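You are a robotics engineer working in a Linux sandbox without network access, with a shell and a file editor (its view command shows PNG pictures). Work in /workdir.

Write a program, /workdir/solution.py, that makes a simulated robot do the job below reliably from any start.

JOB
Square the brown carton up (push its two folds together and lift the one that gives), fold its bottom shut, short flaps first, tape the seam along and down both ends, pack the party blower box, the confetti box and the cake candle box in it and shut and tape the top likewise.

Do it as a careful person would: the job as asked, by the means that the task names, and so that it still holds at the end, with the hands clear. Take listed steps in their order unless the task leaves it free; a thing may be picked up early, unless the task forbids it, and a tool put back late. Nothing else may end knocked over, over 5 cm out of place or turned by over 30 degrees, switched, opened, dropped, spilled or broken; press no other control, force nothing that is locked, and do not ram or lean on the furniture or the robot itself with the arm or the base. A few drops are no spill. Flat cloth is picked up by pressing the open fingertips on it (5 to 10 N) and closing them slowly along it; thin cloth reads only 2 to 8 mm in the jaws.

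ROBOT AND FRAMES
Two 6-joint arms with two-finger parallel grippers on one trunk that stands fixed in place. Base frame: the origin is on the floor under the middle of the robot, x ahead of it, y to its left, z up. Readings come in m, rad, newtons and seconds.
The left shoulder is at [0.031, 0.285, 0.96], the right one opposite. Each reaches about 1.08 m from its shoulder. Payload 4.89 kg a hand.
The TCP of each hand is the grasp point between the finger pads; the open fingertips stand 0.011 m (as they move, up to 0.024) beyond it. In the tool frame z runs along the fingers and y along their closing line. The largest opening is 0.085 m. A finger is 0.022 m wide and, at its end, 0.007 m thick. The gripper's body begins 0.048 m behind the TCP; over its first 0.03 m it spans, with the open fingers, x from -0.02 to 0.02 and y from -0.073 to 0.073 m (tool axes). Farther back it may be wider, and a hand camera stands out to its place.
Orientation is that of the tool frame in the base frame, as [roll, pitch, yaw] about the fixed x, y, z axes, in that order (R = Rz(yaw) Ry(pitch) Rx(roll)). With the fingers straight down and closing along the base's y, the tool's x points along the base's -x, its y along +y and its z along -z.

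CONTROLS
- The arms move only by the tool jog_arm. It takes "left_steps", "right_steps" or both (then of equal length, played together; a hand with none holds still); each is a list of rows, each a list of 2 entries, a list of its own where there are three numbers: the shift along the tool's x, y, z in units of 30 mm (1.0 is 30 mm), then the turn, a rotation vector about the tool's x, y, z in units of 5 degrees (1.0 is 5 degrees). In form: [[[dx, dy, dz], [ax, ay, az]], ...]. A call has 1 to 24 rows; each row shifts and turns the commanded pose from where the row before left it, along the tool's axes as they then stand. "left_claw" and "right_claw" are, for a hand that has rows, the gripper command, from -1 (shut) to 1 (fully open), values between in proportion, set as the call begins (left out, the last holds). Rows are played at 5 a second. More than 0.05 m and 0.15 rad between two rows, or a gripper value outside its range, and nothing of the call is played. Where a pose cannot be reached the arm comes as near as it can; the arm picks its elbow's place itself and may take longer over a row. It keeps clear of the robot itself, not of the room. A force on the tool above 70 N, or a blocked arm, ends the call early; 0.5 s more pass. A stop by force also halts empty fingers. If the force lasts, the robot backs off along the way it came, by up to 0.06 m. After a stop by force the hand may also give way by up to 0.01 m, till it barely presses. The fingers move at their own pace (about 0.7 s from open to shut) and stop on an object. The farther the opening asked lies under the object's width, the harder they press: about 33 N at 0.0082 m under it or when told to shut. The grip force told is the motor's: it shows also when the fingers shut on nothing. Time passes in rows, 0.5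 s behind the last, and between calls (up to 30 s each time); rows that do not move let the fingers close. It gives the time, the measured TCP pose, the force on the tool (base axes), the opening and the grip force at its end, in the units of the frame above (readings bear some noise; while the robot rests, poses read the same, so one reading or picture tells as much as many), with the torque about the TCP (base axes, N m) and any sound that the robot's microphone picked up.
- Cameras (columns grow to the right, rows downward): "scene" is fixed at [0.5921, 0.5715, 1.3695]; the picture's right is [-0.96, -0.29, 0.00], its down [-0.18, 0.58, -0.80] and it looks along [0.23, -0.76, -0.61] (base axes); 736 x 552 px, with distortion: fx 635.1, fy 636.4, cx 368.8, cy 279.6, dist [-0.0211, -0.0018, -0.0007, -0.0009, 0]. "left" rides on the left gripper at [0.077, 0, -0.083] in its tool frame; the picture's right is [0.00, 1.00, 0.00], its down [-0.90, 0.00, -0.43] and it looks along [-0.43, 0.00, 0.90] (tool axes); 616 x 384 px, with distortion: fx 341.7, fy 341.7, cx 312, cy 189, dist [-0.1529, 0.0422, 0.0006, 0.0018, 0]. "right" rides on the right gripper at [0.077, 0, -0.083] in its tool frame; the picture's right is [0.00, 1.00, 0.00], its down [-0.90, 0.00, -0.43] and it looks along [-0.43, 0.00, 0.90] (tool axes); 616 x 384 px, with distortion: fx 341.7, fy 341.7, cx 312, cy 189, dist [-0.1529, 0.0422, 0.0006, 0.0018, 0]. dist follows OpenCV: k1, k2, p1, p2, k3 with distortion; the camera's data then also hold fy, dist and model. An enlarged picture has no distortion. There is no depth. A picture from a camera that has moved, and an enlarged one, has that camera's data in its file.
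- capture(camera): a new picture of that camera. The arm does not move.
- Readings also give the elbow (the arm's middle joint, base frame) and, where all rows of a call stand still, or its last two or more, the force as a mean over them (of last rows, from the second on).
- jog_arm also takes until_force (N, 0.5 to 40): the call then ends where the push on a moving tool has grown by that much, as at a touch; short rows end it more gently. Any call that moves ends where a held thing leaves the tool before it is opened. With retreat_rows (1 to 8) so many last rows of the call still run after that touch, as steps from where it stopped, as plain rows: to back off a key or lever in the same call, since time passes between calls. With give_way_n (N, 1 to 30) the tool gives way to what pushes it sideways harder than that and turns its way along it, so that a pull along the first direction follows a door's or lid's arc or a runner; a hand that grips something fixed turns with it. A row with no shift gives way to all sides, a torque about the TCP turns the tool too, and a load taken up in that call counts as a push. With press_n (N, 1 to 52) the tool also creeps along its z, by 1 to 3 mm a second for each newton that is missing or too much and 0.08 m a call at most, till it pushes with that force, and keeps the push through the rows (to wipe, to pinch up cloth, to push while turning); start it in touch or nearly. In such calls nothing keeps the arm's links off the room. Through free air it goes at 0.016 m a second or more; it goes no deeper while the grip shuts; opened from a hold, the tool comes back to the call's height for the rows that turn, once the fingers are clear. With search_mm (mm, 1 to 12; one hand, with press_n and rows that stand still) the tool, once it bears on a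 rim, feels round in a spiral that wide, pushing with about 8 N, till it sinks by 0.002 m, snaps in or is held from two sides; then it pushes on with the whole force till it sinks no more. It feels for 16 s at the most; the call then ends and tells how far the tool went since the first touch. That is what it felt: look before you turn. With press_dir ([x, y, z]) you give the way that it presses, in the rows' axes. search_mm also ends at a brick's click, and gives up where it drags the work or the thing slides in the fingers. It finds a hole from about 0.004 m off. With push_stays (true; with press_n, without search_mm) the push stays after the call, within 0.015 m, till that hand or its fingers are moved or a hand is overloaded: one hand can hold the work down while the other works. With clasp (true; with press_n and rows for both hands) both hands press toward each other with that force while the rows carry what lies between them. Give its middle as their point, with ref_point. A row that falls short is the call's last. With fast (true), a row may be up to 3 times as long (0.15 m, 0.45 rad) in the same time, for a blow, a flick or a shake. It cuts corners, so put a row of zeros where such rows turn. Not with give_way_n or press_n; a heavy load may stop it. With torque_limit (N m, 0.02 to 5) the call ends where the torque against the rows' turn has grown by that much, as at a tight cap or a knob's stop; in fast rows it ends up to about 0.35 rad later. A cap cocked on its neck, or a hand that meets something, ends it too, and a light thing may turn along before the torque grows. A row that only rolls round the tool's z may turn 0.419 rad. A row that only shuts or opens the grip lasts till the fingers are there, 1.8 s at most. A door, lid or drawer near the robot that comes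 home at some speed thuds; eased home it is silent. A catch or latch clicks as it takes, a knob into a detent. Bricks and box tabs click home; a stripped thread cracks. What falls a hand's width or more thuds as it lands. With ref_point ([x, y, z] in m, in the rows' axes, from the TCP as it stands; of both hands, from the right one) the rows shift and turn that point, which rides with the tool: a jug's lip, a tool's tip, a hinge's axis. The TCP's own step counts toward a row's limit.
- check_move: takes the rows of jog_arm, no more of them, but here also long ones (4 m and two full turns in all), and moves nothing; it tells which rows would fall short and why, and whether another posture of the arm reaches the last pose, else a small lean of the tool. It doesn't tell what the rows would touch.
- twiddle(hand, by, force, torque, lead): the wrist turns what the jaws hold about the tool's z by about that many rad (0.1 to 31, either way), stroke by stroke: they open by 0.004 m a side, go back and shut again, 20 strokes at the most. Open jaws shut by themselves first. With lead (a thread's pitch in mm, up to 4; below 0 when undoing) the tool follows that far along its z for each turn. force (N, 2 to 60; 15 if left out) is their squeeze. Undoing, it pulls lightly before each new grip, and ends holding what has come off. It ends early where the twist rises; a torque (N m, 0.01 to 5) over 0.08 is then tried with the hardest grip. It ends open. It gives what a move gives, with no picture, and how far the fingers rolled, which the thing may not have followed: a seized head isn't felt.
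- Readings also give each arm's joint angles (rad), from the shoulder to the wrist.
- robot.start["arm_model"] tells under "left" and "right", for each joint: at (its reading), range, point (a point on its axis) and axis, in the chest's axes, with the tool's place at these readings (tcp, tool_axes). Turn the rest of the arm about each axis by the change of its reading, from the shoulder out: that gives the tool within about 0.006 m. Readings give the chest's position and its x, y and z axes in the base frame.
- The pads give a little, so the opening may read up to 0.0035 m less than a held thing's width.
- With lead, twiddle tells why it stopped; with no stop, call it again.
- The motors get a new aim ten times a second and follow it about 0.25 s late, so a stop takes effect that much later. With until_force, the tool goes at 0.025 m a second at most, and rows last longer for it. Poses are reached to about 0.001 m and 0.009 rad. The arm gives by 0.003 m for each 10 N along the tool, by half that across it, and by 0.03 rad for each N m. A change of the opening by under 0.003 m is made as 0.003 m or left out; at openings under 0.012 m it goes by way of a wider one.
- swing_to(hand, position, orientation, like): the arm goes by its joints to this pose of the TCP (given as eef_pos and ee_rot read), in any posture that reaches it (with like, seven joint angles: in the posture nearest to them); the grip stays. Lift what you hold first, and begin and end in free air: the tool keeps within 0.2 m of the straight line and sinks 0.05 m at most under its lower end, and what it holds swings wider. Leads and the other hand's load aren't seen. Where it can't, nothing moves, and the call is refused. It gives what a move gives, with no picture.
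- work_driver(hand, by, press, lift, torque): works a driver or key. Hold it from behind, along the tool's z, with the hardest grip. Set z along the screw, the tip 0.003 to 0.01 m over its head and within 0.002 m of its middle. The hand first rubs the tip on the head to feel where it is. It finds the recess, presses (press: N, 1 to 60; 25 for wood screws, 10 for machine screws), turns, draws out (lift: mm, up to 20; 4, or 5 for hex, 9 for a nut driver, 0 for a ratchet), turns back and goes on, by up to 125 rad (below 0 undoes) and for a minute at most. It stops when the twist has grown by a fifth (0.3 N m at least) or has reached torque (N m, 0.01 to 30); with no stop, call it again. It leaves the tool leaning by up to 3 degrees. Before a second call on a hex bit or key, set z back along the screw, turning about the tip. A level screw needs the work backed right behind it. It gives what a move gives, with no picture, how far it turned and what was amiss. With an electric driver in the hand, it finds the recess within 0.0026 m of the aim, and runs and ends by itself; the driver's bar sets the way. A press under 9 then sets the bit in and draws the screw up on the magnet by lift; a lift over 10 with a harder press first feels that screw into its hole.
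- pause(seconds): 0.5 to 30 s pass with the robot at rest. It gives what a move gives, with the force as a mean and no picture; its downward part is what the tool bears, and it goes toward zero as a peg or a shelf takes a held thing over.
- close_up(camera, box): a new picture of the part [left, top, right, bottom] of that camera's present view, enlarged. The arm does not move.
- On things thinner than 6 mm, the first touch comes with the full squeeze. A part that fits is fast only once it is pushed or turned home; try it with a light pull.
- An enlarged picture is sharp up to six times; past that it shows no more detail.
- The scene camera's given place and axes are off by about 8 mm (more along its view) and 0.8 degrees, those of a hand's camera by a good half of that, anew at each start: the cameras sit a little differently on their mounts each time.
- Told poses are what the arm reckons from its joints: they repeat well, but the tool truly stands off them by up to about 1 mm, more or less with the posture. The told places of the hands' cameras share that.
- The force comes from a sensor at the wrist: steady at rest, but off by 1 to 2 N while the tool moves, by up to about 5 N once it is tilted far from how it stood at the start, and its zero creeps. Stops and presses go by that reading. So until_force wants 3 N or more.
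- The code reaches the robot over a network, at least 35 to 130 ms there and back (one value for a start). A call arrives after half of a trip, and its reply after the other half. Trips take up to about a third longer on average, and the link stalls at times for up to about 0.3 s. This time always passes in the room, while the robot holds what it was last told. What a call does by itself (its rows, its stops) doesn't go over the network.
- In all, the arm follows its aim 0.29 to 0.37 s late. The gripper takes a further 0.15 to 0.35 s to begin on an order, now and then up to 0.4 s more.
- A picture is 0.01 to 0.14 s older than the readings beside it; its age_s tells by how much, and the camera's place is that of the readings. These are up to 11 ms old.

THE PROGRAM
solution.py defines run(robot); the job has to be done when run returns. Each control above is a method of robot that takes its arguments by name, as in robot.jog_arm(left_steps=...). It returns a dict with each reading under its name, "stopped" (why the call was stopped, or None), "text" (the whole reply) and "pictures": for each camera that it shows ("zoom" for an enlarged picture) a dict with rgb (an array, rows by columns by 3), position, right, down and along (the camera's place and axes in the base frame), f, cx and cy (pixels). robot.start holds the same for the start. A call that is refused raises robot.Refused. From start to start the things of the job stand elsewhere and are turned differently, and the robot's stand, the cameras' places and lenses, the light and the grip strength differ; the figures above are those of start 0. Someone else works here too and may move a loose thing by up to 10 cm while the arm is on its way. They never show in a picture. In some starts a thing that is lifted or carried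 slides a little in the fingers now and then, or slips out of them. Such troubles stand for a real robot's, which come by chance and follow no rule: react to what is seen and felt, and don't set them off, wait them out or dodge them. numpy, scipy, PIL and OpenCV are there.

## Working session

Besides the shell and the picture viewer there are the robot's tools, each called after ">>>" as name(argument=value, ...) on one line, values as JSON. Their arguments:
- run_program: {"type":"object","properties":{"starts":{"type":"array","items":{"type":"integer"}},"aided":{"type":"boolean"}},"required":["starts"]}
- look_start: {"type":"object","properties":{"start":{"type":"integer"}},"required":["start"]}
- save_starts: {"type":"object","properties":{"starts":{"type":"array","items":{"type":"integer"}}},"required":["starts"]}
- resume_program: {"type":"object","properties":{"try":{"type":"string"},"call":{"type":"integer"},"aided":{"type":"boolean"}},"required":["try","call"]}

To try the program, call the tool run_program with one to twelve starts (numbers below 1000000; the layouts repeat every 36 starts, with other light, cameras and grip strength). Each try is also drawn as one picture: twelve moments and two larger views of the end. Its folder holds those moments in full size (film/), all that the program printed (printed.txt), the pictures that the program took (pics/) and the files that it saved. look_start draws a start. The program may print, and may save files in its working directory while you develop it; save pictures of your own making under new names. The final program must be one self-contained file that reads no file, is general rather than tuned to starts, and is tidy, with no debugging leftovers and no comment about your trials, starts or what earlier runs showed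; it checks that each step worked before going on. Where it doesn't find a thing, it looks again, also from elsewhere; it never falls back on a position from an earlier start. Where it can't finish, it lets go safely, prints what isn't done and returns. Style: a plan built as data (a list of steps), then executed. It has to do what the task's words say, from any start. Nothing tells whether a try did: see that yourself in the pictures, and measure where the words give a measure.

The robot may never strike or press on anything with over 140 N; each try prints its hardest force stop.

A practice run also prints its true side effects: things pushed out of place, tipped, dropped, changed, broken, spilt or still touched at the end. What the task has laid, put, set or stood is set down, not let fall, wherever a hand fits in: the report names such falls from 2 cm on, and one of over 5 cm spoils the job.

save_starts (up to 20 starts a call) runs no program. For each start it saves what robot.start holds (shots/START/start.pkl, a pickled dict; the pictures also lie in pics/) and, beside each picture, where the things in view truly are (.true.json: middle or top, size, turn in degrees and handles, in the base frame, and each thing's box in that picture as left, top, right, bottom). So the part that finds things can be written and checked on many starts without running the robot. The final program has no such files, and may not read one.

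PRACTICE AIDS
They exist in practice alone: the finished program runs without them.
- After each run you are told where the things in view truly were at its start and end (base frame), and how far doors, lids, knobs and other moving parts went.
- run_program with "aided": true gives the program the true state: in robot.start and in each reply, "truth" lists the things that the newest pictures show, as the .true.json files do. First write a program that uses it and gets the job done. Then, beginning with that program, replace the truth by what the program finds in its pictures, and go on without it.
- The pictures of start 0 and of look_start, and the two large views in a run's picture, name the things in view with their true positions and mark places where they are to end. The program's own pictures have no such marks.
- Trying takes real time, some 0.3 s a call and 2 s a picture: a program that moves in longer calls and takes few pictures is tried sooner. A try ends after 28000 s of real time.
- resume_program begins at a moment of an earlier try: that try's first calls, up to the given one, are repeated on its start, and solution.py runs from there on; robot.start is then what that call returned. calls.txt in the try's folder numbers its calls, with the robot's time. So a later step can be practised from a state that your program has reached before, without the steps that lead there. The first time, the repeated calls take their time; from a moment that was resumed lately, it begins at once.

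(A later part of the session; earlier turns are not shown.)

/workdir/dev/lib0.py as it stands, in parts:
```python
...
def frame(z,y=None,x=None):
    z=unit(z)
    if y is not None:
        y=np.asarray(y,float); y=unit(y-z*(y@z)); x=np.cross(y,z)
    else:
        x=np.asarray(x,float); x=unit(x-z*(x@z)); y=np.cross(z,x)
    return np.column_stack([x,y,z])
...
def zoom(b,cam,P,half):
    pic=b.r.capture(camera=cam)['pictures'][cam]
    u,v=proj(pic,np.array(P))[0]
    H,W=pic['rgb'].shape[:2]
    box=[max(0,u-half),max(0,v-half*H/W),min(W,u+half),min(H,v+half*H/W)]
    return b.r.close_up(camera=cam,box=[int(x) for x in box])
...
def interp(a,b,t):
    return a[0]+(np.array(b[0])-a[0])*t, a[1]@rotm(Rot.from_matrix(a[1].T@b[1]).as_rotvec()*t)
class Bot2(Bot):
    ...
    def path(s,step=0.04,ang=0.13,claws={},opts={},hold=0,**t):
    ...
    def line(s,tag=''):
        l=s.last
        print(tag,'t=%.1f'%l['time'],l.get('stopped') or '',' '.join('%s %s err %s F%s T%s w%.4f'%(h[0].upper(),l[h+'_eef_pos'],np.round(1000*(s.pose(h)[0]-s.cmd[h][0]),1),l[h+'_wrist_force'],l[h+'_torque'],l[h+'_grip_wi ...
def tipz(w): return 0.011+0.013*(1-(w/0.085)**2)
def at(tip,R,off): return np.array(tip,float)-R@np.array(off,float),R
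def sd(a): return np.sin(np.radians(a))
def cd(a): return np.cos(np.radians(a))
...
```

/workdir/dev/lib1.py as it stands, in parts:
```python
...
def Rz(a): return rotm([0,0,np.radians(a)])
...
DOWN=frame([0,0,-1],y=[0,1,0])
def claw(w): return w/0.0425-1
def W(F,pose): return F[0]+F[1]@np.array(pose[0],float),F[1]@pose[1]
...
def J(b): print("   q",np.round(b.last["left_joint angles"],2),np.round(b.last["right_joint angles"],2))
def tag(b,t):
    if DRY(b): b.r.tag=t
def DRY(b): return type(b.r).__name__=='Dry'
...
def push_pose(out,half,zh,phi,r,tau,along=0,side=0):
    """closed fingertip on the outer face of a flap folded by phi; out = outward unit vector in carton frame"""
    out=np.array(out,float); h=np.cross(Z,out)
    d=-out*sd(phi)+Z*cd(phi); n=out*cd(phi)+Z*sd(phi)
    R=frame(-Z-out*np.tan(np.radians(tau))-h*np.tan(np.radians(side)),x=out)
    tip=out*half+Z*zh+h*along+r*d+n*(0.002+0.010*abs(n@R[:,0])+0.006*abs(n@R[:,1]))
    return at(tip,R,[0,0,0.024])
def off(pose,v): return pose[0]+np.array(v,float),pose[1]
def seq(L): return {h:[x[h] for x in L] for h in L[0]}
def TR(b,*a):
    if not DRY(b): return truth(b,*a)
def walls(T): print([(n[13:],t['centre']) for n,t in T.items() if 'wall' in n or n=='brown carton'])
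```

```bash
cd /workdir; cat dev/lib1.py; echo ------; cat dev/e1.py; echo ------; cat dev/old_long.py; echo -----; cat dev/old_stand.py
```

```text
Z=np.array([0,0,1.])
def Rz(a): return rotm([0,0,np.radians(a)])
def Ry(a): return rotm([0,np.radians(a),0])
def Rx(a): return rotm([np.radians(a),0,0])
DOWN=frame([0,0,-1],y=[0,1,0])
def claw(w): return w/0.0425-1
def W(F,pose): return F[0]+F[1]@np.array(pose[0],float),F[1]@pose[1]
def lying(T):
    t=T['brown carton']; th=T['brown carton left wall']['now'] if 'brown carton left wall' in T else 180-T['brown carton back wall']['now']
    return (np.array(t['centre']),Rz(t['yaw']+90)),th
def flap_grip(side,th,back=0,s=0.075,p=0):
    w=np.array([0,-cd(th),sd(th)]); z=np.array([cd(p),0,0])-sd(p)*w
    R=frame(z,x=-w)
    return np.array([-0.113,0.11*side,0])+s*w-back*z,R
def J(b): print("   q",np.round(b.last["left_joint angles"],2),np.round(b.last["right_joint angles"],2))
def tag(b,t):
    if DRY(b): b.r.tag=t
def DRY(b): return type(b.r).__name__=='Dry'
def hinge_pose(o,ax,a,pose):
    R=rotm(unit(ax)*np.radians(a)); return o+R@(pose[0]-o),R@pose[1]
def push_pose(out,half,zh,phi,r,tau,along=0,side=0):
    """closed fingertip on the outer face of a flap folded by phi; out = outward unit vector in carton frame"""
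    out=np.array(out,float); h=np.cross(Z,out)
    d=-out*sd(phi)+Z*cd(phi); n=out*cd(phi)+Z*sd(phi)
    R=frame(-Z-out*np.tan(np.radians(tau))-h*np.tan(np.radians(side)),x=out)
    tip=out*half+Z*zh+h*along+r*d+n*(0.002+0.010*abs(n@R[:,0])+0.006*abs(n@R[:,1]))
    return at(tip,R,[0,0,0.024])
def off(pose,v): return pose[0]+np.array(v,float),pose[1]
def seq(L): return {h:[x[h] for x in L] for h in L[0]}
def TR(b,*a):
    if not DRY(b): return truth(b,*a)
def walls(T): print([(n[13:],t['centre']) for n,t in T.items() if 'wall' in n or n=='brown carton'])
------
def run(robot):
    b=Bot2(robot)
    F=(np.array([0.775,-0.1945,0.74]),Rz(1.5))
    def S(phi,v=(0,0,0),r=0.06):
        tau=np.clip(165-phi,5,25)
        return dict(left=W(F,off(push_pose([0,1,0],0.112,0.173,phi,r,tau),v)),right=W(F,off(push_pose([0,-1,0],0.112,0.173,phi,r,tau),np.array(v)*[1,-1,1])))
    b.path(**S(60))
    for top,dw in((135,0),(135,0),(135,30),(150,0),(162,0),(172,0)):
        b.path(**seq([S(p) for p in list(np.arange(65,top,8))+[top]]),hold=2); b.line('fold %d'%top); truth(b)
        if dw: robot.pause(seconds=dw)
        b.path(**seq([S(p) for p in np.arange(top,59,-12)]),hold=2); truth(b)
    b.last=robot.pause(seconds=20); truth(b)
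------
def run(robot):
    b=Bot2(robot)
    F0=(np.array([0.775,-0.195,0.74]),Rz(1.5)); F=(np.array([0.76,-0.21,0.74]),Rz(60))
    tag(b,'turn')
    g=(np.array([0.0765,0,0.235]),frame([0,0,-1],x=[0,-1,0]))
    b.path(left=([0.6,0.15,1.05],DOWN),right=W(F0,off(g,[0,0,0.06])),claws=dict(right=claw(0.05)))
    b.path(right=W(F0,g)); b.path(right=b.cmd['right'],claws=dict(right=-1),hold=4)
    b.path(right=[W(interp(F0,F,k),off(g,[0,0,0.002])) for k in np.linspace(0,1,12)]+[W(F,g)],ang=0.08)
    b.path(right=b.cmd['right'],claws=dict(right=claw(0.05)),hold=4); b.path(right=W(F,off(g,[0,0,0.06]))); T=TR(b)
    if T: walls(T)
    tag(b,'long')
    def S(phi,v=(0,0,0),r=0.05): return dict(left=W(F,off(push_pose([1,0,0],0.0765,0.177,phi,r,25,0,30),v)),right=W(F,off(push_pose([-1,0,0],0.0765,0.177,phi,r,25),np.array(v)*[-1,1,1])))
    b.path(right=S(0,(0.02,0,0.08))['right'],claws=dict(right=-1))
    b.path(left=S(0,(0.02,0,0.05))['left'],claws=dict(left=-1)); b.line()
    b.path(**S(0,(0.02,0,0))); b.line()
    a=0
    for top in(15,30,60,90):
        b.path(**seq([S(p) for p in np.arange(a,top+1,5)]),hold=2); b.line('fold %d'%top); TR(b); a=top
    b.path(**S(90,(0,0,-0.003)),hold=3); b.line('more'); TR(b)
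    b.path(**seq([S(p) for p in (75,60,45,30)]+[S(30,(0.04,0,0.06))])); T=TR(b)
    if T: walls(T)
    tag(b,'hold')
    b.path(right=([0.65,-0.5,1.1],DOWN))
    def H(z,w,t=0.07): return W(F,at([0,t,0.177+z+0.002+0.007],frame([0,-sd(40),-cd(40)],x=[0,1,0]),[0,0,tipz(w)]))
    b.path(left=[off(H(0.12,0.075),[0,0,0])],claws=dict(left=claw(0.075))); b.line(); J(b)
    b.path(left=H(0.03,0.075),step=0.01); b.line('hold1'); TR(b)
    b.path(left=H(0.0,0.05),step=0.005,claws=dict(left=claw(0.05)),hold=2); b.line('hold2'); TR(b)
    b.path(left=H(-0.005,0.05),step=0.005,hold=2); b.line('hold3'); TR(b)
    if not DRY(b): zoom(b,'scene',F[0]+[0,0,0.15],110); robot.capture(camera='left')
-----
def square(b):
    w=0.05; c=claw(w); tz=tipz(w)
    tag(b,'drag')
    b.path(right=([0.78,-0.26,0.785],DOWN),left=([0.6,0.15,1.0],DOWN),claws=dict(right=c,left=c))
    b.path(right=([0.78,-0.26,0.76 if not DRY(b) else 0.773],DOWN),opts=dict(until_force=4),step=0.004); p=b.pose('right')[0]
    b.path(right=(p-[0,0,0.005],DOWN),hold=1)
    b.path(right=(p+[0,-0.034,-0.005],DOWN),step=0.015,hold=1)
    b.path(right=(p+[0,-0.034,0.05],DOWN))
    F,th=lying(truth(b)) if not DRY(b) else ((np.array([0.78,-0.215,0.742]),np.eye(3)),2)
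    RL=frame([0,0,-1],x=[0,1,0]); RR=frame([0,0,-1],x=[0,-1,0])
    def L(y,tilt=0,z=0): R=Rx(-tilt)@RL; return W(F,at([0,y,z],R,[0,0,tz]))
    def Rr(y,z=0): return W(F,at([0,y,z],RR,[0,0,tz]))
    yl,yr=0.11+0.011+0.012,-0.26-0.011-0.008
    tag(b,'square')
    b.path(left=L(yl,0,0.08),right=Rr(yr,0.08))
    b.path(left=L(yl),right=Rr(yr),step=0.02,hold=1)
    b.path(left=L(yl-(0.04 if not DRY(b) else 0.02)),opts=dict(until_force=6),step=0.004)
    yl=(F[1].T@(b.pose('left')[0]-F[0]))[1]; yr=(F[1].T@(b.pose('right')[0]-F[0]))[1]
    def pose(th,f):
        e=f*0.00038; d=0.15*(1-cd(th)); a=min(d,0.07); tilt=np.clip(th-45,0,38)
        return L(yl-a-e,tilt,0.011*sd(tilt)),Rr(yr+(d-a)+e,0.15*(sd(th)-sd(2)))
    for grp in ([(2,42)],[(4,42),(7,30),(11,20),(18,12),(30,6)],[(37,5),(45,4),(52,3),(60,2),(67,2),(75,1),(82,1),(90,0),(97,0)]):
        P=[pose(*g) for g in grp]
        b.path(left=[q[0] for q in P],right=[q[1] for q in P],step=0.008,ang=0.06)
    pl,Rl=b.cmd['left']; pr,Rr_=b.cmd['right']
    b.path(right=[(pr+[0,-0.04,-0.004],Rr_),(pr+[0,-0.09,-0.02],Rr_),(pr+[0,-0.14,-0.04],Rr_),(pr+[0,-0.16,0.08],Rr_)],step=0.015)
    b.path(left=[(pl+[0,0.02,0.01],Rl),(pl+[0,0.08,0.15],Rl),([0.6,0.15,1.05],DOWN)]); b.line('off')
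def run(robot):
    b=Bot2(robot)
    square(b)
    F,th=lying(truth(b)) if not DRY(b) else ((np.array([0.78,-0.29,0.742]),np.eye(3)),40)
    tag(b,'pinch')
    roof=np.array([0,-0.15*cd(th),0.15*sd(th)])
    def G(back): return roof+[-0.115-back,0,0.006],Ry(25)@frame([1,0,0],x=[0,-1,0])
    g=W(F,G(0.06))
    b.path(right=[(g[0]+[0,0,0.15],Ry(25)@g[1]),g],claws=dict(right=claw(0.055))); b.line('pre'); J(b)
    b.path(right=W(F,G(0)),step=0.02); b.line('in')
    b.path(right=b.cmd['right'],claws=dict(right=-1),hold=4); b.line('grip'); truth(b) if not DRY(b) else 0
    tag(b,'stand')
    p0,R0=b.cmd['right']; p1=np.array([0.78+0.055,-0.245,0.74+0.127+0.115+0.015])
    P=[(p0+(p1-p0)*[k*k,k*k,np.sin(k*np.pi/2)]+[0,0,0.02*np.sin(np.pi*k)],Ry(65*k)@R0) for k in np.linspace(0,1,13)[1:]]
    for i in range(0,12,4):
        b.path(right=P[i:i+4],ang=0.08); b.line('up'); truth(b) if not DRY(b) else 0
    b.path(right=(p1-[0,0,0.015],P[-1][1]),step=0.004); b.line('down'); truth(b) if not DRY(b) else 0
    b.path(right=b.cmd['right'],claws=dict(right=claw(0.04)),hold=4)
    b.path(right=(p1+[0,-0.0,0.06],P[-1][1])); b.line('free')
    if not DRY(b):
        T=truth(b); print([(n,t['centre']) for n,t in T.items() if 'wall' in n or n=='brown carton'])
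```

```bash
cd /workdir; cat dev/dry.py; cat dev/dr.py; cat dev/last.sh dev/show.sh dev/zm.sh dev/mont.py dev/vis.py dev/layouts.py
```

```text
"""kinematic stand-in for the robot: IK + clearance checks, no physics"""
import numpy as np, pickle, cv2
from scipy.spatial.transform import Rotation as Rot
def unit(v): v=np.asarray(v,float); return v/np.linalg.norm(v)
class KArm:
    def __init__(s,start,h):
        m=start['arm_model'][h]; c=np.array(start['chest position']); k=[0,1,3,4,5,6]
        s.at=np.array(m['at'])[k]; s.rng=np.array(m['range'])[k]
        s.pt=np.array(m['point'])[k]+c; s.ax=np.array([unit(m['axis'][i]) for i in k])
        s.tcp=np.array(m['tcp'])+c; s.R=Rot.from_matrix(np.array(m['tool_axes']).T).as_matrix(); s.q=s.at.copy()
    def fk(s,q):
        R=np.eye(3); t=np.zeros(3); pts=[];axs=[]
        for i in range(6):
            pts.append(R@s.pt[i]+t); axs.append(R@s.ax[i])
            Ri=cv2.Rodrigues(s.ax[i]*(q[i]-s.at[i]))[0]
            t=t+R@(s.pt[i]-Ri@s.pt[i]); R=R@Ri
        return R@s.tcp+t,R@s.R,np.array(pts),np.array(axs)
    def ik(s,p,R,q,it=30):
        q=np.array(q,float)
        for _ in range(it):
            p0,R0,pts,axs=s.fk(q)
            e=np.r_[p-p0,0.3*cv2.Rodrigues(R@R0.T)[0].ravel()]
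            if np.linalg.norm(e)<2e-4: return q,0
            J=np.vstack([np.cross(axs,p0-pts).T,0.3*axs.T])
            d=J.T@np.linalg.solve(J@J.T+1e-4*np.eye(6),e)
            q=np.clip(q+d*min(1,0.4/np.abs(d).max()),s.rng[:,0],s.rng[:,1])
        return q,np.linalg.norm(e)
    def spheres(s,q,w):
        p,R,P,A=s.fk(q); z=R[:,2]; W2=p-0.242*z; lat=unit(P[1]-P[0]); out=[]
        def cap(a,b,r,n,tag):
            for k in np.linspace(0,1,n): out.append((*(a+(b-a)*k),r,tag))
        cap(P[1],P[2]+0.131*lat,0.055,7,0); cap(P[2]+0.02*lat,P[2]+0.14*lat,0.058,3,0)
        cap(P[2],P[3],0.04,10,1); cap(P[3]-0.02*lat,P[4],0.042,5,2)
        u=unit(W2-P[4]); cap(P[4]-0.015*u,W2,0.042,4,2); cap(W2-0.02*z,p-0.11*z,0.04,6,3)
        T=lambda *v:p+R@np.array(v)
        cap(T(0.03,0,-0.12),T(0.085,0,-0.098),0.018,4,4); cap(T(-0.04,0,-0.11),T(-0.04,0,-0.095),0.017,2,4)
        tip=0.011+0.013*(1-(w/0.085)**2)
        for g in(1,-1):
            cap(T(0,g*0.02,-0.08),T(0,g*(0.042+0.013*min(1,w/0.05)),-0.062),0.019,3,4)
            cap(T(0,g*(w/2+0.012),tip-0.045),T(0,g*(w/2+0.004),tip-0.009),0.009,4,5)
        return np.array(out)
def boxdist(S,c,R,half):
    d=np.abs((S[:,:3]-c)@R)-half
    return np.linalg.norm(np.maximum(d,0),axis=1)+np.minimum(d.max(1),0)-S[:,3]
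class Dry:
    class Refused(Exception): pass
    def __init__(s,start,edge=0.6,boxes=()):
        s.start=dict(start); s.arm={h:KArm(start,h) for h in('left','right')}; s.w=dict(left=0.085,right=0.085)
        s.cmd={h:s.arm[h].fk(s.arm[h].q)[:2] for h in s.arm}; s.t=0; s.edge=edge; s.tag=''; s.worst={}; s.boxes=list(boxes); s.calls=0
        s.start.update(s.read())
    def read(s):
        d=dict(time=s.t,stopped=None,text='',pictures={},truth=[])
        for h,a in s.arm.items():
            p,R=s.cmd[h]; q=a.q
            d.update({h+'_eef_pos':list(p),h+'_ee_rot':list(Rot.from_matrix(R).as_euler('xyz')),h+'_wrist_force':[0,0,0],h+'_torque':[0,0,0],h+'_grip_width':s.w[h],h+'_gripper_force':0,h+'_joint angles':[q[0],q[1],0,*q[2:]]})
        return d
    def note(s,k,v):
        w=s.worst.setdefault(s.tag,{}); w[k]=min(w.get(k,9),v)
    def check(s):
        S={}
        for h,a in s.arm.items():
            q,e=a.ik(*s.cmd[h],a.q); H=h[0]
            s.note(H+'ik',-e); s.note(H+'jump',0.6-np.abs(q-a.q).max()); a.q=q
            s.note(H+'lim',np.minimum(q-a.rng[:,0],a.rng[:,1]-q)[[0,1,3,4,5]].min()); s.note(H+'elb',min(q[2],2.86-q[2])); s.note(H+'sing',abs(np.sin(q[4])))
            X=S[h]=a.spheres(q,s.w[h]); I=np.eye(3)
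            s.note(H+'tab',boxdist(X[X[:,4]<5],[s.edge+0.35,-0.1,0.69],I,[0.35,0.8,0.05]).min())
            s.note(H+'stand',boxdist(X[X[:,4]>0],[0.02,0,0.4],I,[0.17,0.56,0.41]).min())
            s.note(H+'own',(np.linalg.norm(X[X[:,4]>=3][:,None,:3]-X[X[:,4]<=1][None,:,:3],axis=2)-X[X[:,4]>=3][:,None,3]-X[X[:,4]<=1][None,:,3]).min())
            for n,c,R,half in s.boxes: s.note(H+n,boxdist(X[X[:,4]<5],np.array(c),R,np.array(half)).min())
        A,B=S['left'],S['right']
        s.note('arms',(np.linalg.norm(A[:,None,:3]-B[None,:,:3],axis=2)-A[:,None,3]-B[None,:,3]).min())
    def jog_arm(s,**k):
        rows={h:k[h+'_steps'] for h in s.arm if k.get(h+'_steps')}; s.calls+=1
        for h in rows:
            if k.get(h+'_claw') is not None: s.w[h]=0.0425*(k[h+'_claw']+1)
        for i in range(len(next(iter(rows.values())))):
            for h in rows:
                p,R=s.cmd[h]; d,r=rows[h][i]
                s.cmd[h]=(p+R@np.array(d)*0.03,R@Rot.from_rotvec(np.radians(r)*5).as_matrix())
            s.check(); s.t+=0.2
        s.t+=0.6
        return s.read()
    def pause(s,seconds): s.t+=seconds; return s.read()
    LIM=dict(ik=-1e-9,jump=0,lim=0.12,elb=0.3,sing=0.3,tab=0.01,stand=0.04,own=0.015,arms=0.03)
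    def report(s,pre=''):
        n=0
        for tag,w in s.worst.items():
            bad=['%s %.3f'%(k,v) for k,v in w.items() if v<s.LIM.get(k if k=='arms' else k[1:],0.008)]
            if bad: print(pre,tag,':',', '.join(bad)); n+=1
        return n
import sys,builtins,os
os.chdir('/workdir/dev')
from dry import *
from layouts import start
src=open('lib0.py').read().replace("_log=open('log.txt','w')","_log=open('/tmp/drylog.txt','w')")+open('lib1.py').read()+open('e1.py').read()
g={}; exec(compile(src,'exp','exec'),g)
r=Dry(start(9),0.60); g['run'](r); print('problems',r.report())
ls -d /workdir/runs/*/ | sort -t/ -k4 -n | tail -1
cd $(sh /workdir/dev/last.sh); cut -c1-400 log.txt | sed 's/brown carton/C/; s/ [a-z][tb]f -*0 |//g'
cd $(sh /workdir/dev/last.sh)/pics; rm -f /workdir/v/a.jpg; python3 /workdir/dev/mont.py /workdir/v/a.jpg ${1:-3} ${2:-600} $(ls *${3:-zoom}.png | sed -n "${4:-1,99p}")
import sys
from PIL import Image,ImageDraw
def mont(files,out,cols=3,w=616):
    ims=[Image.open(f).convert('RGB') for f in files]
    ims=[i.resize((w,int(i.height*w/i.width)),Image.LANCZOS) for i in ims]
    h=max(i.height for i in ims); rows=(len(ims)+cols-1)//cols
    M=Image.new('RGB',(cols*w,rows*h))
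    for k,(i,f) in enumerate(zip(ims,files)):
        ImageDraw.Draw(i).text((4,4),f.split('/')[-1],fill=(255,255,0))
        M.paste(i,((k%cols)*w,(k//cols)*h))
    M.save(out,quality=90)
if __name__=='__main__':
    mont(sys.argv[4:],sys.argv[1],int(sys.argv[2]),int(sys.argv[3]))
import json,numpy as np,cv2
from PIL import Image
def load(png):
    d=json.load(open(png[:-4]+'.json'))
    for k in('position','right','down','along'): d[k]=np.array(d[k])
    d['rgb']=np.array(Image.open(png).convert('RGB'))
    return d
def proj(pic,P):
    P=np.atleast_2d(P)-pic['position']
    x=P@pic['right']/(P@pic['along']); y=P@pic['down']/(P@pic['along'])
    if pic.get('dist') is not None:
        k1,k2,p1,p2,k3=pic['dist']; r=x*x+y*y; g=1+k1*r+k2*r*r+k3*r**3
        x,y=x*g+2*p1*x*y+p2*(r+2*x*x), y*g+p1*(r+2*y*y)+2*p2*x*y
    return np.column_stack([pic['cx']+pic['f']*x,pic['cy']+pic.get('fy',pic['f'])*y])
def rect(pic,o,u,v,ur,vr,res,grid=0.01):
    us=np.arange(ur[0],ur[1],res); vs=np.arange(vr[0],vr[1],res)
    U,V=np.meshgrid(us,vs)
    P=np.array(o)+U.reshape(-1,1)*np.array(u)+V.reshape(-1,1)*np.array(v)
    q=proj(pic,P).astype(np.float32).reshape(*U.shape,2)
    im=cv2.remap(pic['rgb'],q[...,0],q[...,1],cv2.INTER_CUBIC)
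    if grid:
        ov=im.copy()
        for k in range(int(np.ceil(ur[0]/grid)),int(ur[1]/grid)+1):
            x=int(round((k*grid-ur[0])/res)); cv2.line(ov,(x,0),(x,im.shape[0]),(0,255,255) if k%5==0 else (255,255,255),1)
            if k%5==0: cv2.putText(im,'%d'%round(k*grid*1000),(x+2,12),0,0.4,(255,255,0),1);cv2.putText(ov,'%d'%round(k*grid*1000),(x+2,12),0,0.4,(255,255,0),1)
        for k in range(int(np.ceil(vr[0]/grid)),int(vr[1]/grid)+1):
            y=int(round((k*grid-vr[0])/res)); cv2.line(ov,(0,y),(im.shape[1],y),(0,255,255) if k%5==0 else (255,255,255),1)
            if k%5==0: cv2.putText(im,'%d'%round(k*grid*1000),(2,y-2),0,0.4,(255,255,0),1);cv2.putText(ov,'%d'%round(k*grid*1000),(2,y-2),0,0.4,(255,255,0),1)
        im=cv2.addWeighted(im,0.7,ov,0.3,0)
    return im
import json,pickle,numpy as np,cv2
def things(s):
    T={}
    for c in ['scene','left','right']:
        for t in json.load(open(f'/workdir/shots/{s}/pics/000_{c}.true.json'))['things']: T[t['name']]=t
    return T
def start(s): return pickle.load(open(f'/workdir/shots/{s}/start.pkl','rb'))
```

View /workdir/runs/025_start9/film.png

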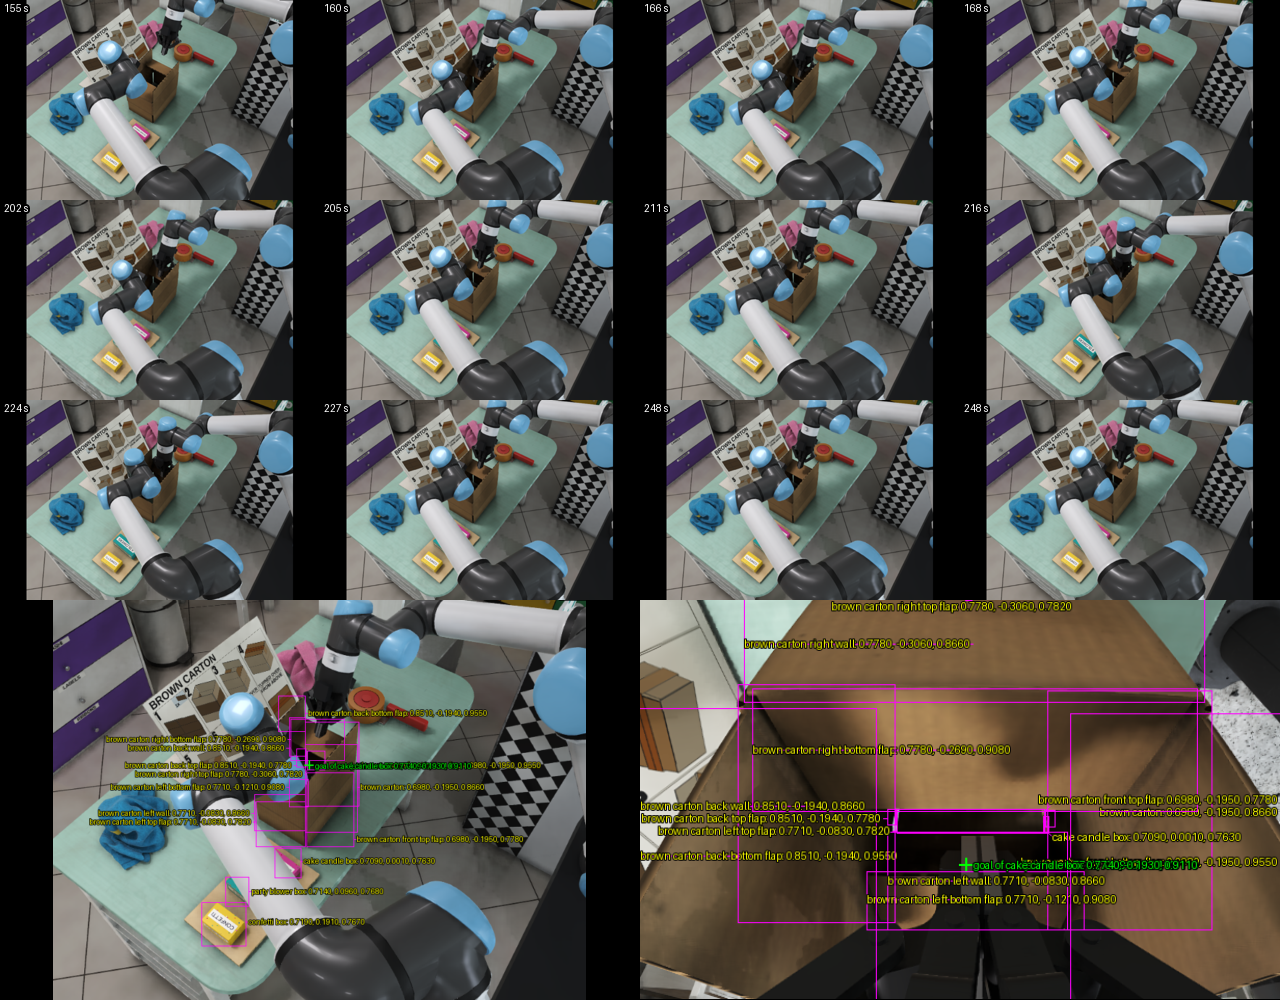

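```bash
cd /workdir; cat shots/9/pics/000_scene.true.json | head -c 5000; echo; tail -20 runs/025_start9/calls.txt; ls runs/016_start9 runs/016_start9/pics; cat runs/016_start9/calls.txt
```

```text
{"time_s": 0.0, "things": [{"name": "brown carton", "centre": [0.78, -0.185, 0.742], "size": [0.22, 0.101, 0.004], "yaw": -90.0, "tilt": 0, "foot_top_z": [0.74, 0.743], "box": [286, 277, 380, 336]}, {"name": "party blower box", "centre": [0.714, 0.096, 0.768], "size": [0.12, 0.05, 0.035], "yaw": -5.0, "tilt": 0, "foot_top_z": [0.751, 0.786], "box": [268, 403, 313, 441]}, {"name": "brown carton inside", "top": [0.735, -0.185, 0.818], "size": [0.208, 0.138], "yaw": -90.0}, {"name": "confetti box", "centre": [0.719, 0.191, 0.767], "size": [0.08, 0.052, 0.032], "yaw": -1.0, "tilt": 0, "foot_top_z": [0.751, 0.783], "box": [215, 427, 266, 477]}, {"name": "cake candle box", "centre": [0.709, 0.001, 0.763], "size": [0.09, 0.045, 0.024], "yaw": -5.0, "tilt": 0, "foot_top_z": [0.751, 0.775], "box": [312, 347, 342, 393]}, {"name": "brown carton back bottom flap", "centre": [0.691, -0.335, 0.751], "handles": [[0.661, -0.371, 0.751]], "moves": "turns", "axis": [0.0, -1.0, 0.0], "pivot": [0.729, -0.335, 0.751], "now": 0.0, "shut_open": [90.0, 0.0], "box": [379, 207, 471, 296]}, {"name": "brown carton back wall", "centre": [0.78, -0.335, 0.751], "moves": "turns", "axis": [-1.0, 0.0, 0.0], "pivot": [0.78, -0.445, 0.749], "now": 178.0, "shut_open": [90.0, 0.0], "box": [334, 185, 440, 278]}, {"name": "order board", "centre": [0.714, 0.096, 0.745], "size": [0.17, 0.28, 0.011], "yaw": -3.0, "tilt": 0, "foot_top_z": [0.74, 0.751], "box": [241, 327, 368, 494]}, {"name": "red tape gun", "centre": [0.791, -0.58, 0.769], "size": [0.307, 0.125, 0.058], "yaw": 0.0, "tilt": 0, "foot_top_z": [0.74, 0.798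], "handles": [[0.697, -0.597, 0.769]], "box": [401, 97, 518, 181]}, {"name": "brown carton back top flap", "centre": [0.869, -0.335, 0.751], "handles": [[0.899, -0.335, 0.751]], "moves": "turns", "axis": [0.0, 1.0, 0.0], "pivot": [0.831, -0.335, 0.751], "now": 0.0, "shut_open": [90.0, 0.0], "box": [305, 170, 397, 252]}, {"name": "brown carton front bottom flap", "centre": [0.691, -0.185, 0.742], "handles": [[0.661, -0.149, 0.742]], "moves": "turns", "axis": [0.0, 1.0, 0.0], "pivot": [0.729, -0.185, 0.742], "now": 0.0, "shut_open": [90.0, 0.0], "box": [332, 275, 431, 356]}, {"name": "brown carton left bottom flap", "centre": [0.695, -0.15, 0.748], "handles": [[0.665, -0.174, 0.749]], "moves": "turns", "axis": [0.0, -1.0, 0.03], "pivot": [0.733, -0.15, 0.748], "now": 0.0, "shut_open": [90.0, 0.0], "box": [330, 277, 409, 353]}, {"name": "brown carton left wall", "centre": [0.78, -0.15, 0.748], "moves": "turns", "axis": [-1.0, 0.0, 0.0], "pivot": [0.78, -0.225, 0.749], "now": 2.0, "shut_open": [90.0, 0.0], "box": [288, 253, 376, 334]}, {"name": "brown carton front top flap", "centre": [0.869, -0.185, 0.742], "handles": [[0.899, -0.185, 0.742]], "moves": "turns", "axis": [0.0, -1.0, 0.0], "pivot": [0.831, -0.185, 0.742], "now": 0.0, "shut_open": [90.0, 0.0], "box": [257, 236, 335, 307]}, {"name": "brown carton left top flap", "centre": [0.865, -0.15, 0.748], "handles": [[0.895, -0.15, 0.748]], "moves": "turns", "axis": [0.0, 1.0, -0.03], "pivot": [0.827, -0.15, 0.748], "now": 0.0, "shut_open": [90.0, 0.0], "box": [258, 237, 336, 307]}]}
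81 168.3 s capture
82 171.5 s jog_arm
83 171.6 s capture
84 202.2 s pause
85 204.7 s jog_arm
86 204.8 s capture
87 208.3 s jog_arm
88 208.4 s capture
89 211.4 s jog_arm
90 211.5 s capture
91 215.6 s jog_arm
92 215.7 s capture
93 219.1 s jog_arm
94 219.1 s capture
95 223.5 s jog_arm
96 223.6 s capture
97 227.1 s jog_arm
98 227.2 s capture
99 247.8 s pause
100 247.9 s capture
runs/016_start9:
calls.txt
film
film.png
log.txt
pics
printed.txt
solution.py

runs/016_start9/pics:
000_left.json
000_left.png
000_right.json
000_right.png
000_scene.json
000_scene.png
010_right.json
010_right.png
012_scene.json
012_scene.png
015_right.json
015_right.png
021_right.json
021_right.png
022_left.json
022_left.png
023_zoom.json
023_zoom.png
028_left.json
028_left.png
029_zoom.json
029_zoom.png
037_scene.json
037_scene.png
038_left.json
038_left.png
039_zoom.json
039_zoom.png
1 5.5 s jog_arm
2 8.1 s jog_arm
3 12.4 s jog_arm
4 13.6 s jog_arm
5 15.7 s jog_arm
6 18.2 s jog_arm
7 18.3 s capture
8 19.9 s jog_arm
9 19.9 s capture
10 26.6 s pause
11 26.6 s capture
12 32.2 s jog_arm
13 38.0 s jog_arm
14 38.9 s jog_arm
15 39.0 s capture
16 39.1 s capture
17 39.2 s close_up
18 40.4 s jog_arm
19 42.3 s jog_arm
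20 43.9 s jog_arm
21 44.0 s capture
22 44.0 s close_up
23 45.0 s jog_arm
24 45.9 s jog_arm
25 46.8 s jog_arm
26 48.0 s jog_arm
27 49.3 s jog_arm
28 50.6 s jog_arm
29 50.7 s capture
30 50.8 s capture
31 50.9 s close_up
```

```bash
cd /workdir; ls v; ls runs/004_start9/pics runs/005_start9/pics runs/006_start9/pics; cat runs/016_start9/solution.py | sed -n '/^def run/,$p'; cat runs/015_start9/solution.py | sed -n '/^def run/,$p'; cat runs/014_start9/solution.py | sed -n '/^def run/,$p'
```

```text
a.jpg
b.jpg
f.png
starts0.jpg
starts1.jpg
starts2.jpg
starts3.jpg
runs/004_start9/pics:
000_left.json
000_left.png
000_right.json
000_right.png
000_scene.json
000_scene.png
002_right.json
002_right.png
004_right.json
004_right.png
006_right.json
006_right.png
009_right.json
009_right.png
010_zoom.json
010_zoom.png
011_zoom.json
011_zoom.png
014_right.json
014_right.png
015_zoom.json
015_zoom.png
016_scene.json
016_scene.png

runs/005_start9/pics:
000_left.json
000_left.png
000_right.json
000_right.png
000_scene.json
000_scene.png
003_right.json
003_right.png
004_zoom.json
004_zoom.png
008_right.json
008_right.png
009_zoom.json
009_zoom.png
013_right.json
013_right.png
014_zoom.json
014_zoom.png
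015_right.json
015_right.png
016_zoom.json
016_zoom.png
020_right.json
020_right.png
021_zoom.json
021_zoom.png
022_right.json
022_right.png
023_zoom.json
023_zoom.png
024_right.json
024_right.png
025_zoom.json
025_zoom.png

runs/006_start9/pics:
000_left.json
000_left.png
000_right.json
000_right.png
000_scene.json
000_scene.png
004_left.json
004_left.png
005_zoom.json
005_zoom.png
007_left.json
007_left.png
008_zoom.json
008_zoom.png
012_left.json
012_left.png
013_zoom.json
013_zoom.png
016_left.json
016_left.png
017_zoom.json
017_zoom.png
def run(robot):
    b=Bot2(robot)
    D=frame([0,0,-1],y=[0,1,0])
    c0=np.array([0.9325,-0.630,0.769])
    p,R=gun_tool(c0,np.eye(3)); print(R)
    Rz=lambda a: rotm([0,0,np.radians(a)])
    b.path(right=[(p+[0,0,0.2],Rz(-90)@D),(p+[0,0,0.18],Rz(180)@D),(p+[0,0,0.1],R)],claws=dict(right=0.3)); b.line(); print(b.last['right_joint angles'])
    b.path(left=lookat([0.78,-0.33,0.77],np.array([0.52,0.05,0.88]),[-1,-1,0]))
    b.path(right=(p+[0,0,0.02],R)); b.line()
    b.path(right=(p+[0,0,-0.006],R),opts=dict(until_force=4),step=0.004); b.line('down')
    b.path(right=b.cmd['right'],claws=dict(right=-1),hold=5); b.line('grip'); print(b.last['right_gripper_force'])
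    robot.capture(camera='right')
    b.path(right=(p+[0,0,0.03],R),hold=3); b.line('lift'); truth(b)
    b.last=robot.pause(seconds=6); b.line(); truth(b,'right')
    b.path(right=[(p+[0,0,0.25],R),([0.7,-0.55,1.1],Rz(180)@D),([0.7,-0.55,1.1],Rz(-90)@D),([0.72,-0.5,1.1],D),gun_tool([0.78,-0.42,0.83],gunR(0))],hold=3); b.line('up'); print(b.last['right_joint angles']); truth(b,'right')
    zoom(b,'left',[0.78,-0.42,0.86],90)
    def tip():
        p,R=b.pose('right'); return p-R@GT.T@GRIP
    b.path(right=gun_tool([0.78,-0.36,0.78],gunR(0)))
    b.path(right=gun_tool([0.78,-0.36,0.74],gunR(0)),opts=dict(until_force=4),step=0.004); b.line('touch'); c=tip(); print(c)
    z=c[2]
    b.path(right=gun_tool([0.78,-0.36,z-0.004],gunR(0)),hold=3); b.line('press')
    zoom(b,'left',[0.78,-0.36,0.77],50)
    for y in [-0.355,-0.35,-0.34,-0.32,-0.29,-0.26]:
        b.path(right=gun_tool([0.78,y,z-0.004],gunR(0)),step=0.01); b.line(y); print(tip())
    truth(b)
    zoom(b,'left',[0.78,-0.30,0.77],100)
def run(robot):
    b=Bot2(robot)
    D=frame([0,0,-1],y=[0,1,0])
    c0=np.array([0.9325,-0.630,0.769])
    p,R=gun_tool(c0,np.eye(3))
    Rz=lambda a: rotm([0,0,np.radians(a)])
    b.path(right=[(p+[0,0,0.2],Rz(-90)@D),(p+[0,0,0.15],R)],claws=dict(right=0.3)); b.line(); print(b.last['right_joint angles'])
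    b.path(left=lookat([0.78,-0.33,0.77],np.array([0.52,-0.02,0.88]),[-1,-1,0]))
    b.path(right=(p,R)); b.line()
    b.path(right=(p,R),claws=dict(right=-1),hold=5); b.line('grip'); print(b.last['right_gripper_force'])
    b.path(right=(p+[0,0,0.03],R),hold=3); b.line('lift'); truth(b)
    b.path(right=[(p+[0,0,0.25],R),([0.7,-0.55,1.05],Rz(90)@R),([0.72,-0.5,1.05],D),gun_tool([0.78,-0.42,0.83],gunR(0))],hold=3); b.line('up'); print(b.last['right_joint angles']); truth(b)
    zoom(b,'left',[0.78,-0.42,0.86],90)
    print(np.array(b.last['right_wrist_force']))
    def tip():
        p,R=b.pose('right'); return p-R@GT@GRIP
    b.path(right=gun_tool([0.78,-0.42,0.78],gunR(0)))
    b.path(right=gun_tool([0.78,-0.42,0.75],gunR(0)),opts=dict(until_force=4),step=0.004); b.line('touch'); c=tip(); print(c)
    z=c[2]
    b.path(right=gun_tool([0.78,-0.42,z-0.003],gunR(0)),hold=3); b.line('press')
    zoom(b,'left',[0.78,-0.42,0.77],50)
    for y in [-0.415,-0.41,-0.40,-0.38,-0.35,-0.32]:
        b.path(right=gun_tool([0.78,y,z-0.003],gunR(0)),step=0.01); b.line(y); print(tip())
    truth(b)
    zoom(b,'left',[0.78,-0.36,0.77],80)
def run(robot):
    b=Bot2(robot)
    def L(y,z,a=0): return at([0.78,y,z],frame([0.0,-sd(a),-cd(a)],x=[0,1,0]),[-0.011,0,tipz(0.05)])
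    def Rr(y,z,a=0): return at([0.78,y,z],frame([0,sd(a),-cd(a)],x=[0,-1,0]),[-0.011,0,tipz(0.05)])
    b.path(left=L(-0.088,0.85,0),right=Rr(-0.26,0.85),claws=dict(left=0.18,right=0.18)); b.line()
    b.path(right=Rr(-0.26,0.765));b.path(right=Rr(-0.26,0.7485))
    b.path(right=Rr(-0.285,0.7485),step=0.01); b.line('dragged')
    b.path(right=Rr(-0.283,0.78));b.path(right=Rr(-0.479,0.78))
    T=truth(b)
    b.path(left=L(-0.088,0.742,0),right=Rr(-0.479,0.742)); b.line()
    b.path(left=L(-0.13,0.742,0),opts=dict(until_force=6),step=0.003); b.line('push')
    p,R=b.pose('left'); y0=(p+R@[-0.011,0,tipz(0.05)])[1]; print(y0)
    p,R=b.pose('right'); y1=(p+R@[-0.011,0,tipz(0.05)])[1]; print(y1)
    for th,F in [(2,42),(4,42),(7,30),(11,20),(18,12),(30,6),(45,4),(60,3),(75,2),(90,1),(100,1),(105,1)]:
        a=np.clip(th-50,0,38); e=F*0.00038
        b.path(left=L(y0-e-0.15*(1-cd(th)),0.742+0.022*sd(a),a),right=Rr(y1+e,0.742+0.15*(sd(th)-sd(2))),step=0.01,hold=2); b.line(th)
        T=truth(b,pic=th in(45,90,105))
        if th==18 and T['brown carton left wall']['now']<5: return
    b.path(right=(b.cmd['right'][0]+[0,-0.06,0.03],b.cmd['right'][1]),step=0.01); b.line('off'); truth(b)
    robot.pause(seconds=5); truth(b)
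    robot.pause(seconds=20); truth(b)
```

```bash
cd /workdir; python3 dev/mont.py v/a.jpg 3 616 runs/005_start9/pics/004_zoom.png runs/005_start9/pics/009_zoom.png runs/005_start9/pics/014_zoom.png runs/005_start9/pics/016_zoom.png runs/004_start9/pics/010_zoom.png runs/004_start9/pics/015_zoom.png runs/005_start9/pics/021_zoom.png runs/005_start9/pics/023_zoom.png runs/005_start9/pics/025_zoom.png
```

```text
(no output)
```

View /workdir/v/a.jpg

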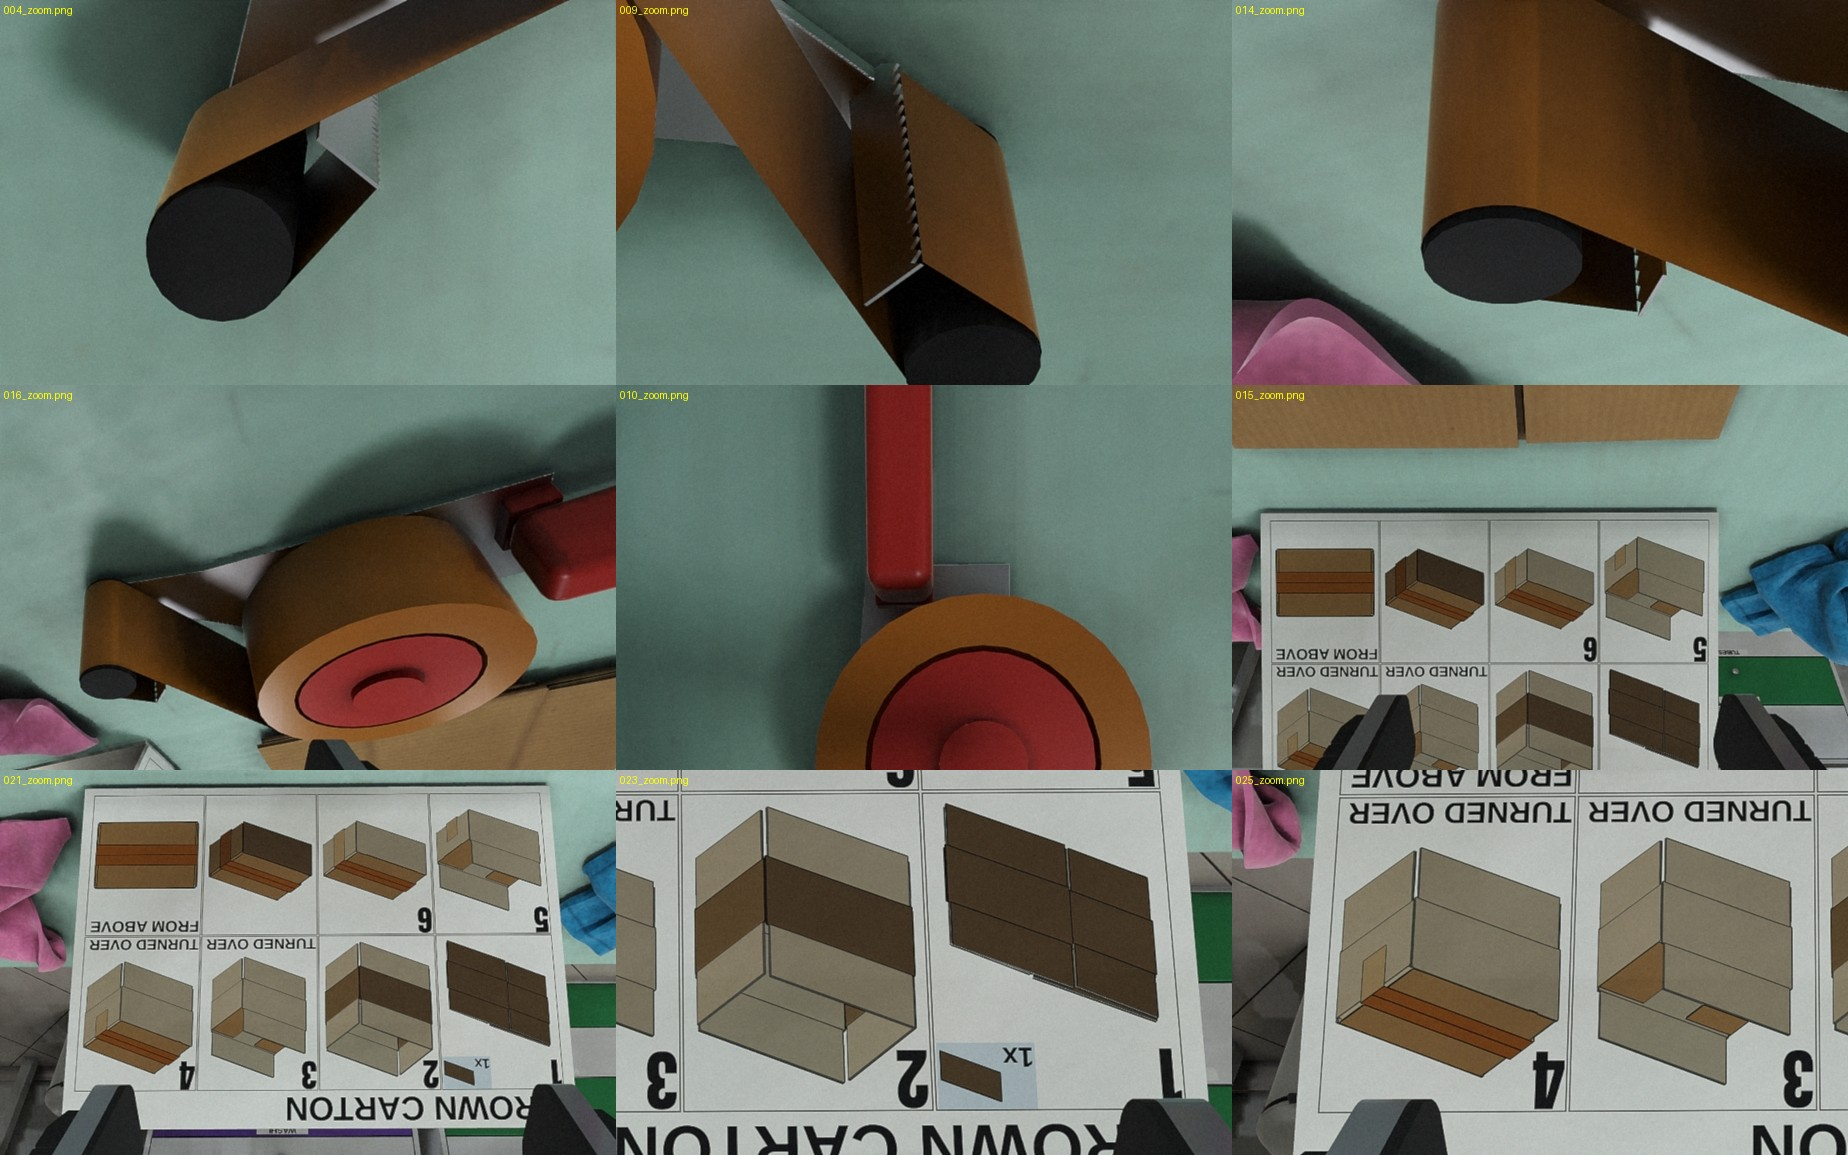

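```bash
cd /workdir/dev; cat > e1.py <<'EOF'
def run(robot):
    b=Bot2(robot)
    F0=(np.array([0.7745,-0.1945,0.74]),Rz(2)); F=(np.array([0.76,-0.21,0.74]),Rz(60))
    if not DRY(b): b.path(left=off(b.cmd['left'],[0,0.05,0.1]),right=off(b.cmd['right'],[0,-0.05,0.1]))
    tag(b,'turn')
    g=(np.array([0.0765,0,0.235]),frame([0,0,-1],x=[0,-1,0]))
    b.path(left=([0.6,0.15,1.05],DOWN),right=W(F0,off(g,[0,0,0.06])),claws=dict(right=claw(0.05)))
    b.path(right=W(F0,g)); b.path(right=b.cmd['right'],claws=dict(right=-1),hold=4)
    b.path(right=[W(interp(F0,F,k),off(g,[0,0,0.002])) for k in np.linspace(0,1,12)]+[W(F,g)],ang=0.08)
    b.path(right=b.cmd['right'],claws=dict(right=claw(0.05)),hold=4); b.path(right=W(F,off(g,[0,0,0.06]))); T=TR(b)
    if T: walls(T)
    tag(b,'long')
    def S(phi,v=(0,0,0),r=0.05): return dict(left=W(F,off(push_pose([1,0,0],0.0765,0.177,phi,r,25,0,30),v)),right=W(F,off(push_pose([-1,0,0],0.0765,0.177,phi,r,25),np.array(v)*[-1,1,1])))
    b.path(right=S(0,(0.02,0,0.08))['right'],claws=dict(right=-1))
    b.path(left=S(0,(0.02,0,0.05))['left'],claws=dict(left=-1)); b.line()
    b.path(**S(0,(0.02,0,0))); b.line()
    a=0
    for top in(15,30,60,90):
        b.path(**seq([S(p) for p in np.arange(a,top+1,5)]),hold=2,opts=dict(until_force=20)); b.line('fold %d'%top); TR(b); a=top
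    b.path(**S(90,(0,0,-0.003)),hold=3); b.line('more'); TR(b)
    b.path(**seq([S(p) for p in (75,60,45,30)]+[S(30,(0.04,0,0.06))])); T=TR(b)
    if T: walls(T)
    tag(b,'hold')
    b.path(right=([0.65,-0.5,1.1],DOWN))
    def H(z,w,t=0.07): return W(F,at([0,t,0.177+z+0.002+0.007],frame([0,-sd(40),-cd(40)],x=[0,1,0]),[0,0,tipz(w)]))
    b.path(left=[off(H(0.12,0.075),[0,0,0])],claws=dict(left=claw(0.075))); b.line(); J(b)
    b.path(left=H(0.03,0.075),step=0.01); b.line('hold1'); TR(b)
    b.path(left=H(0.0,0.05),step=0.005,claws=dict(left=claw(0.05)),hold=2); b.line('hold2'); TR(b)
    b.path(left=H(-0.005,0.05),step=0.005,hold=2); b.line('hold3'); TR(b)
    if not DRY(b): zoom(b,'scene',F[0]+[0,0,0.15],110); robot.capture(camera='left')
EOF
python3 dr.py; cat lib0.py lib1.py e1.py > ../solution.py
```

```text
problems 0
```

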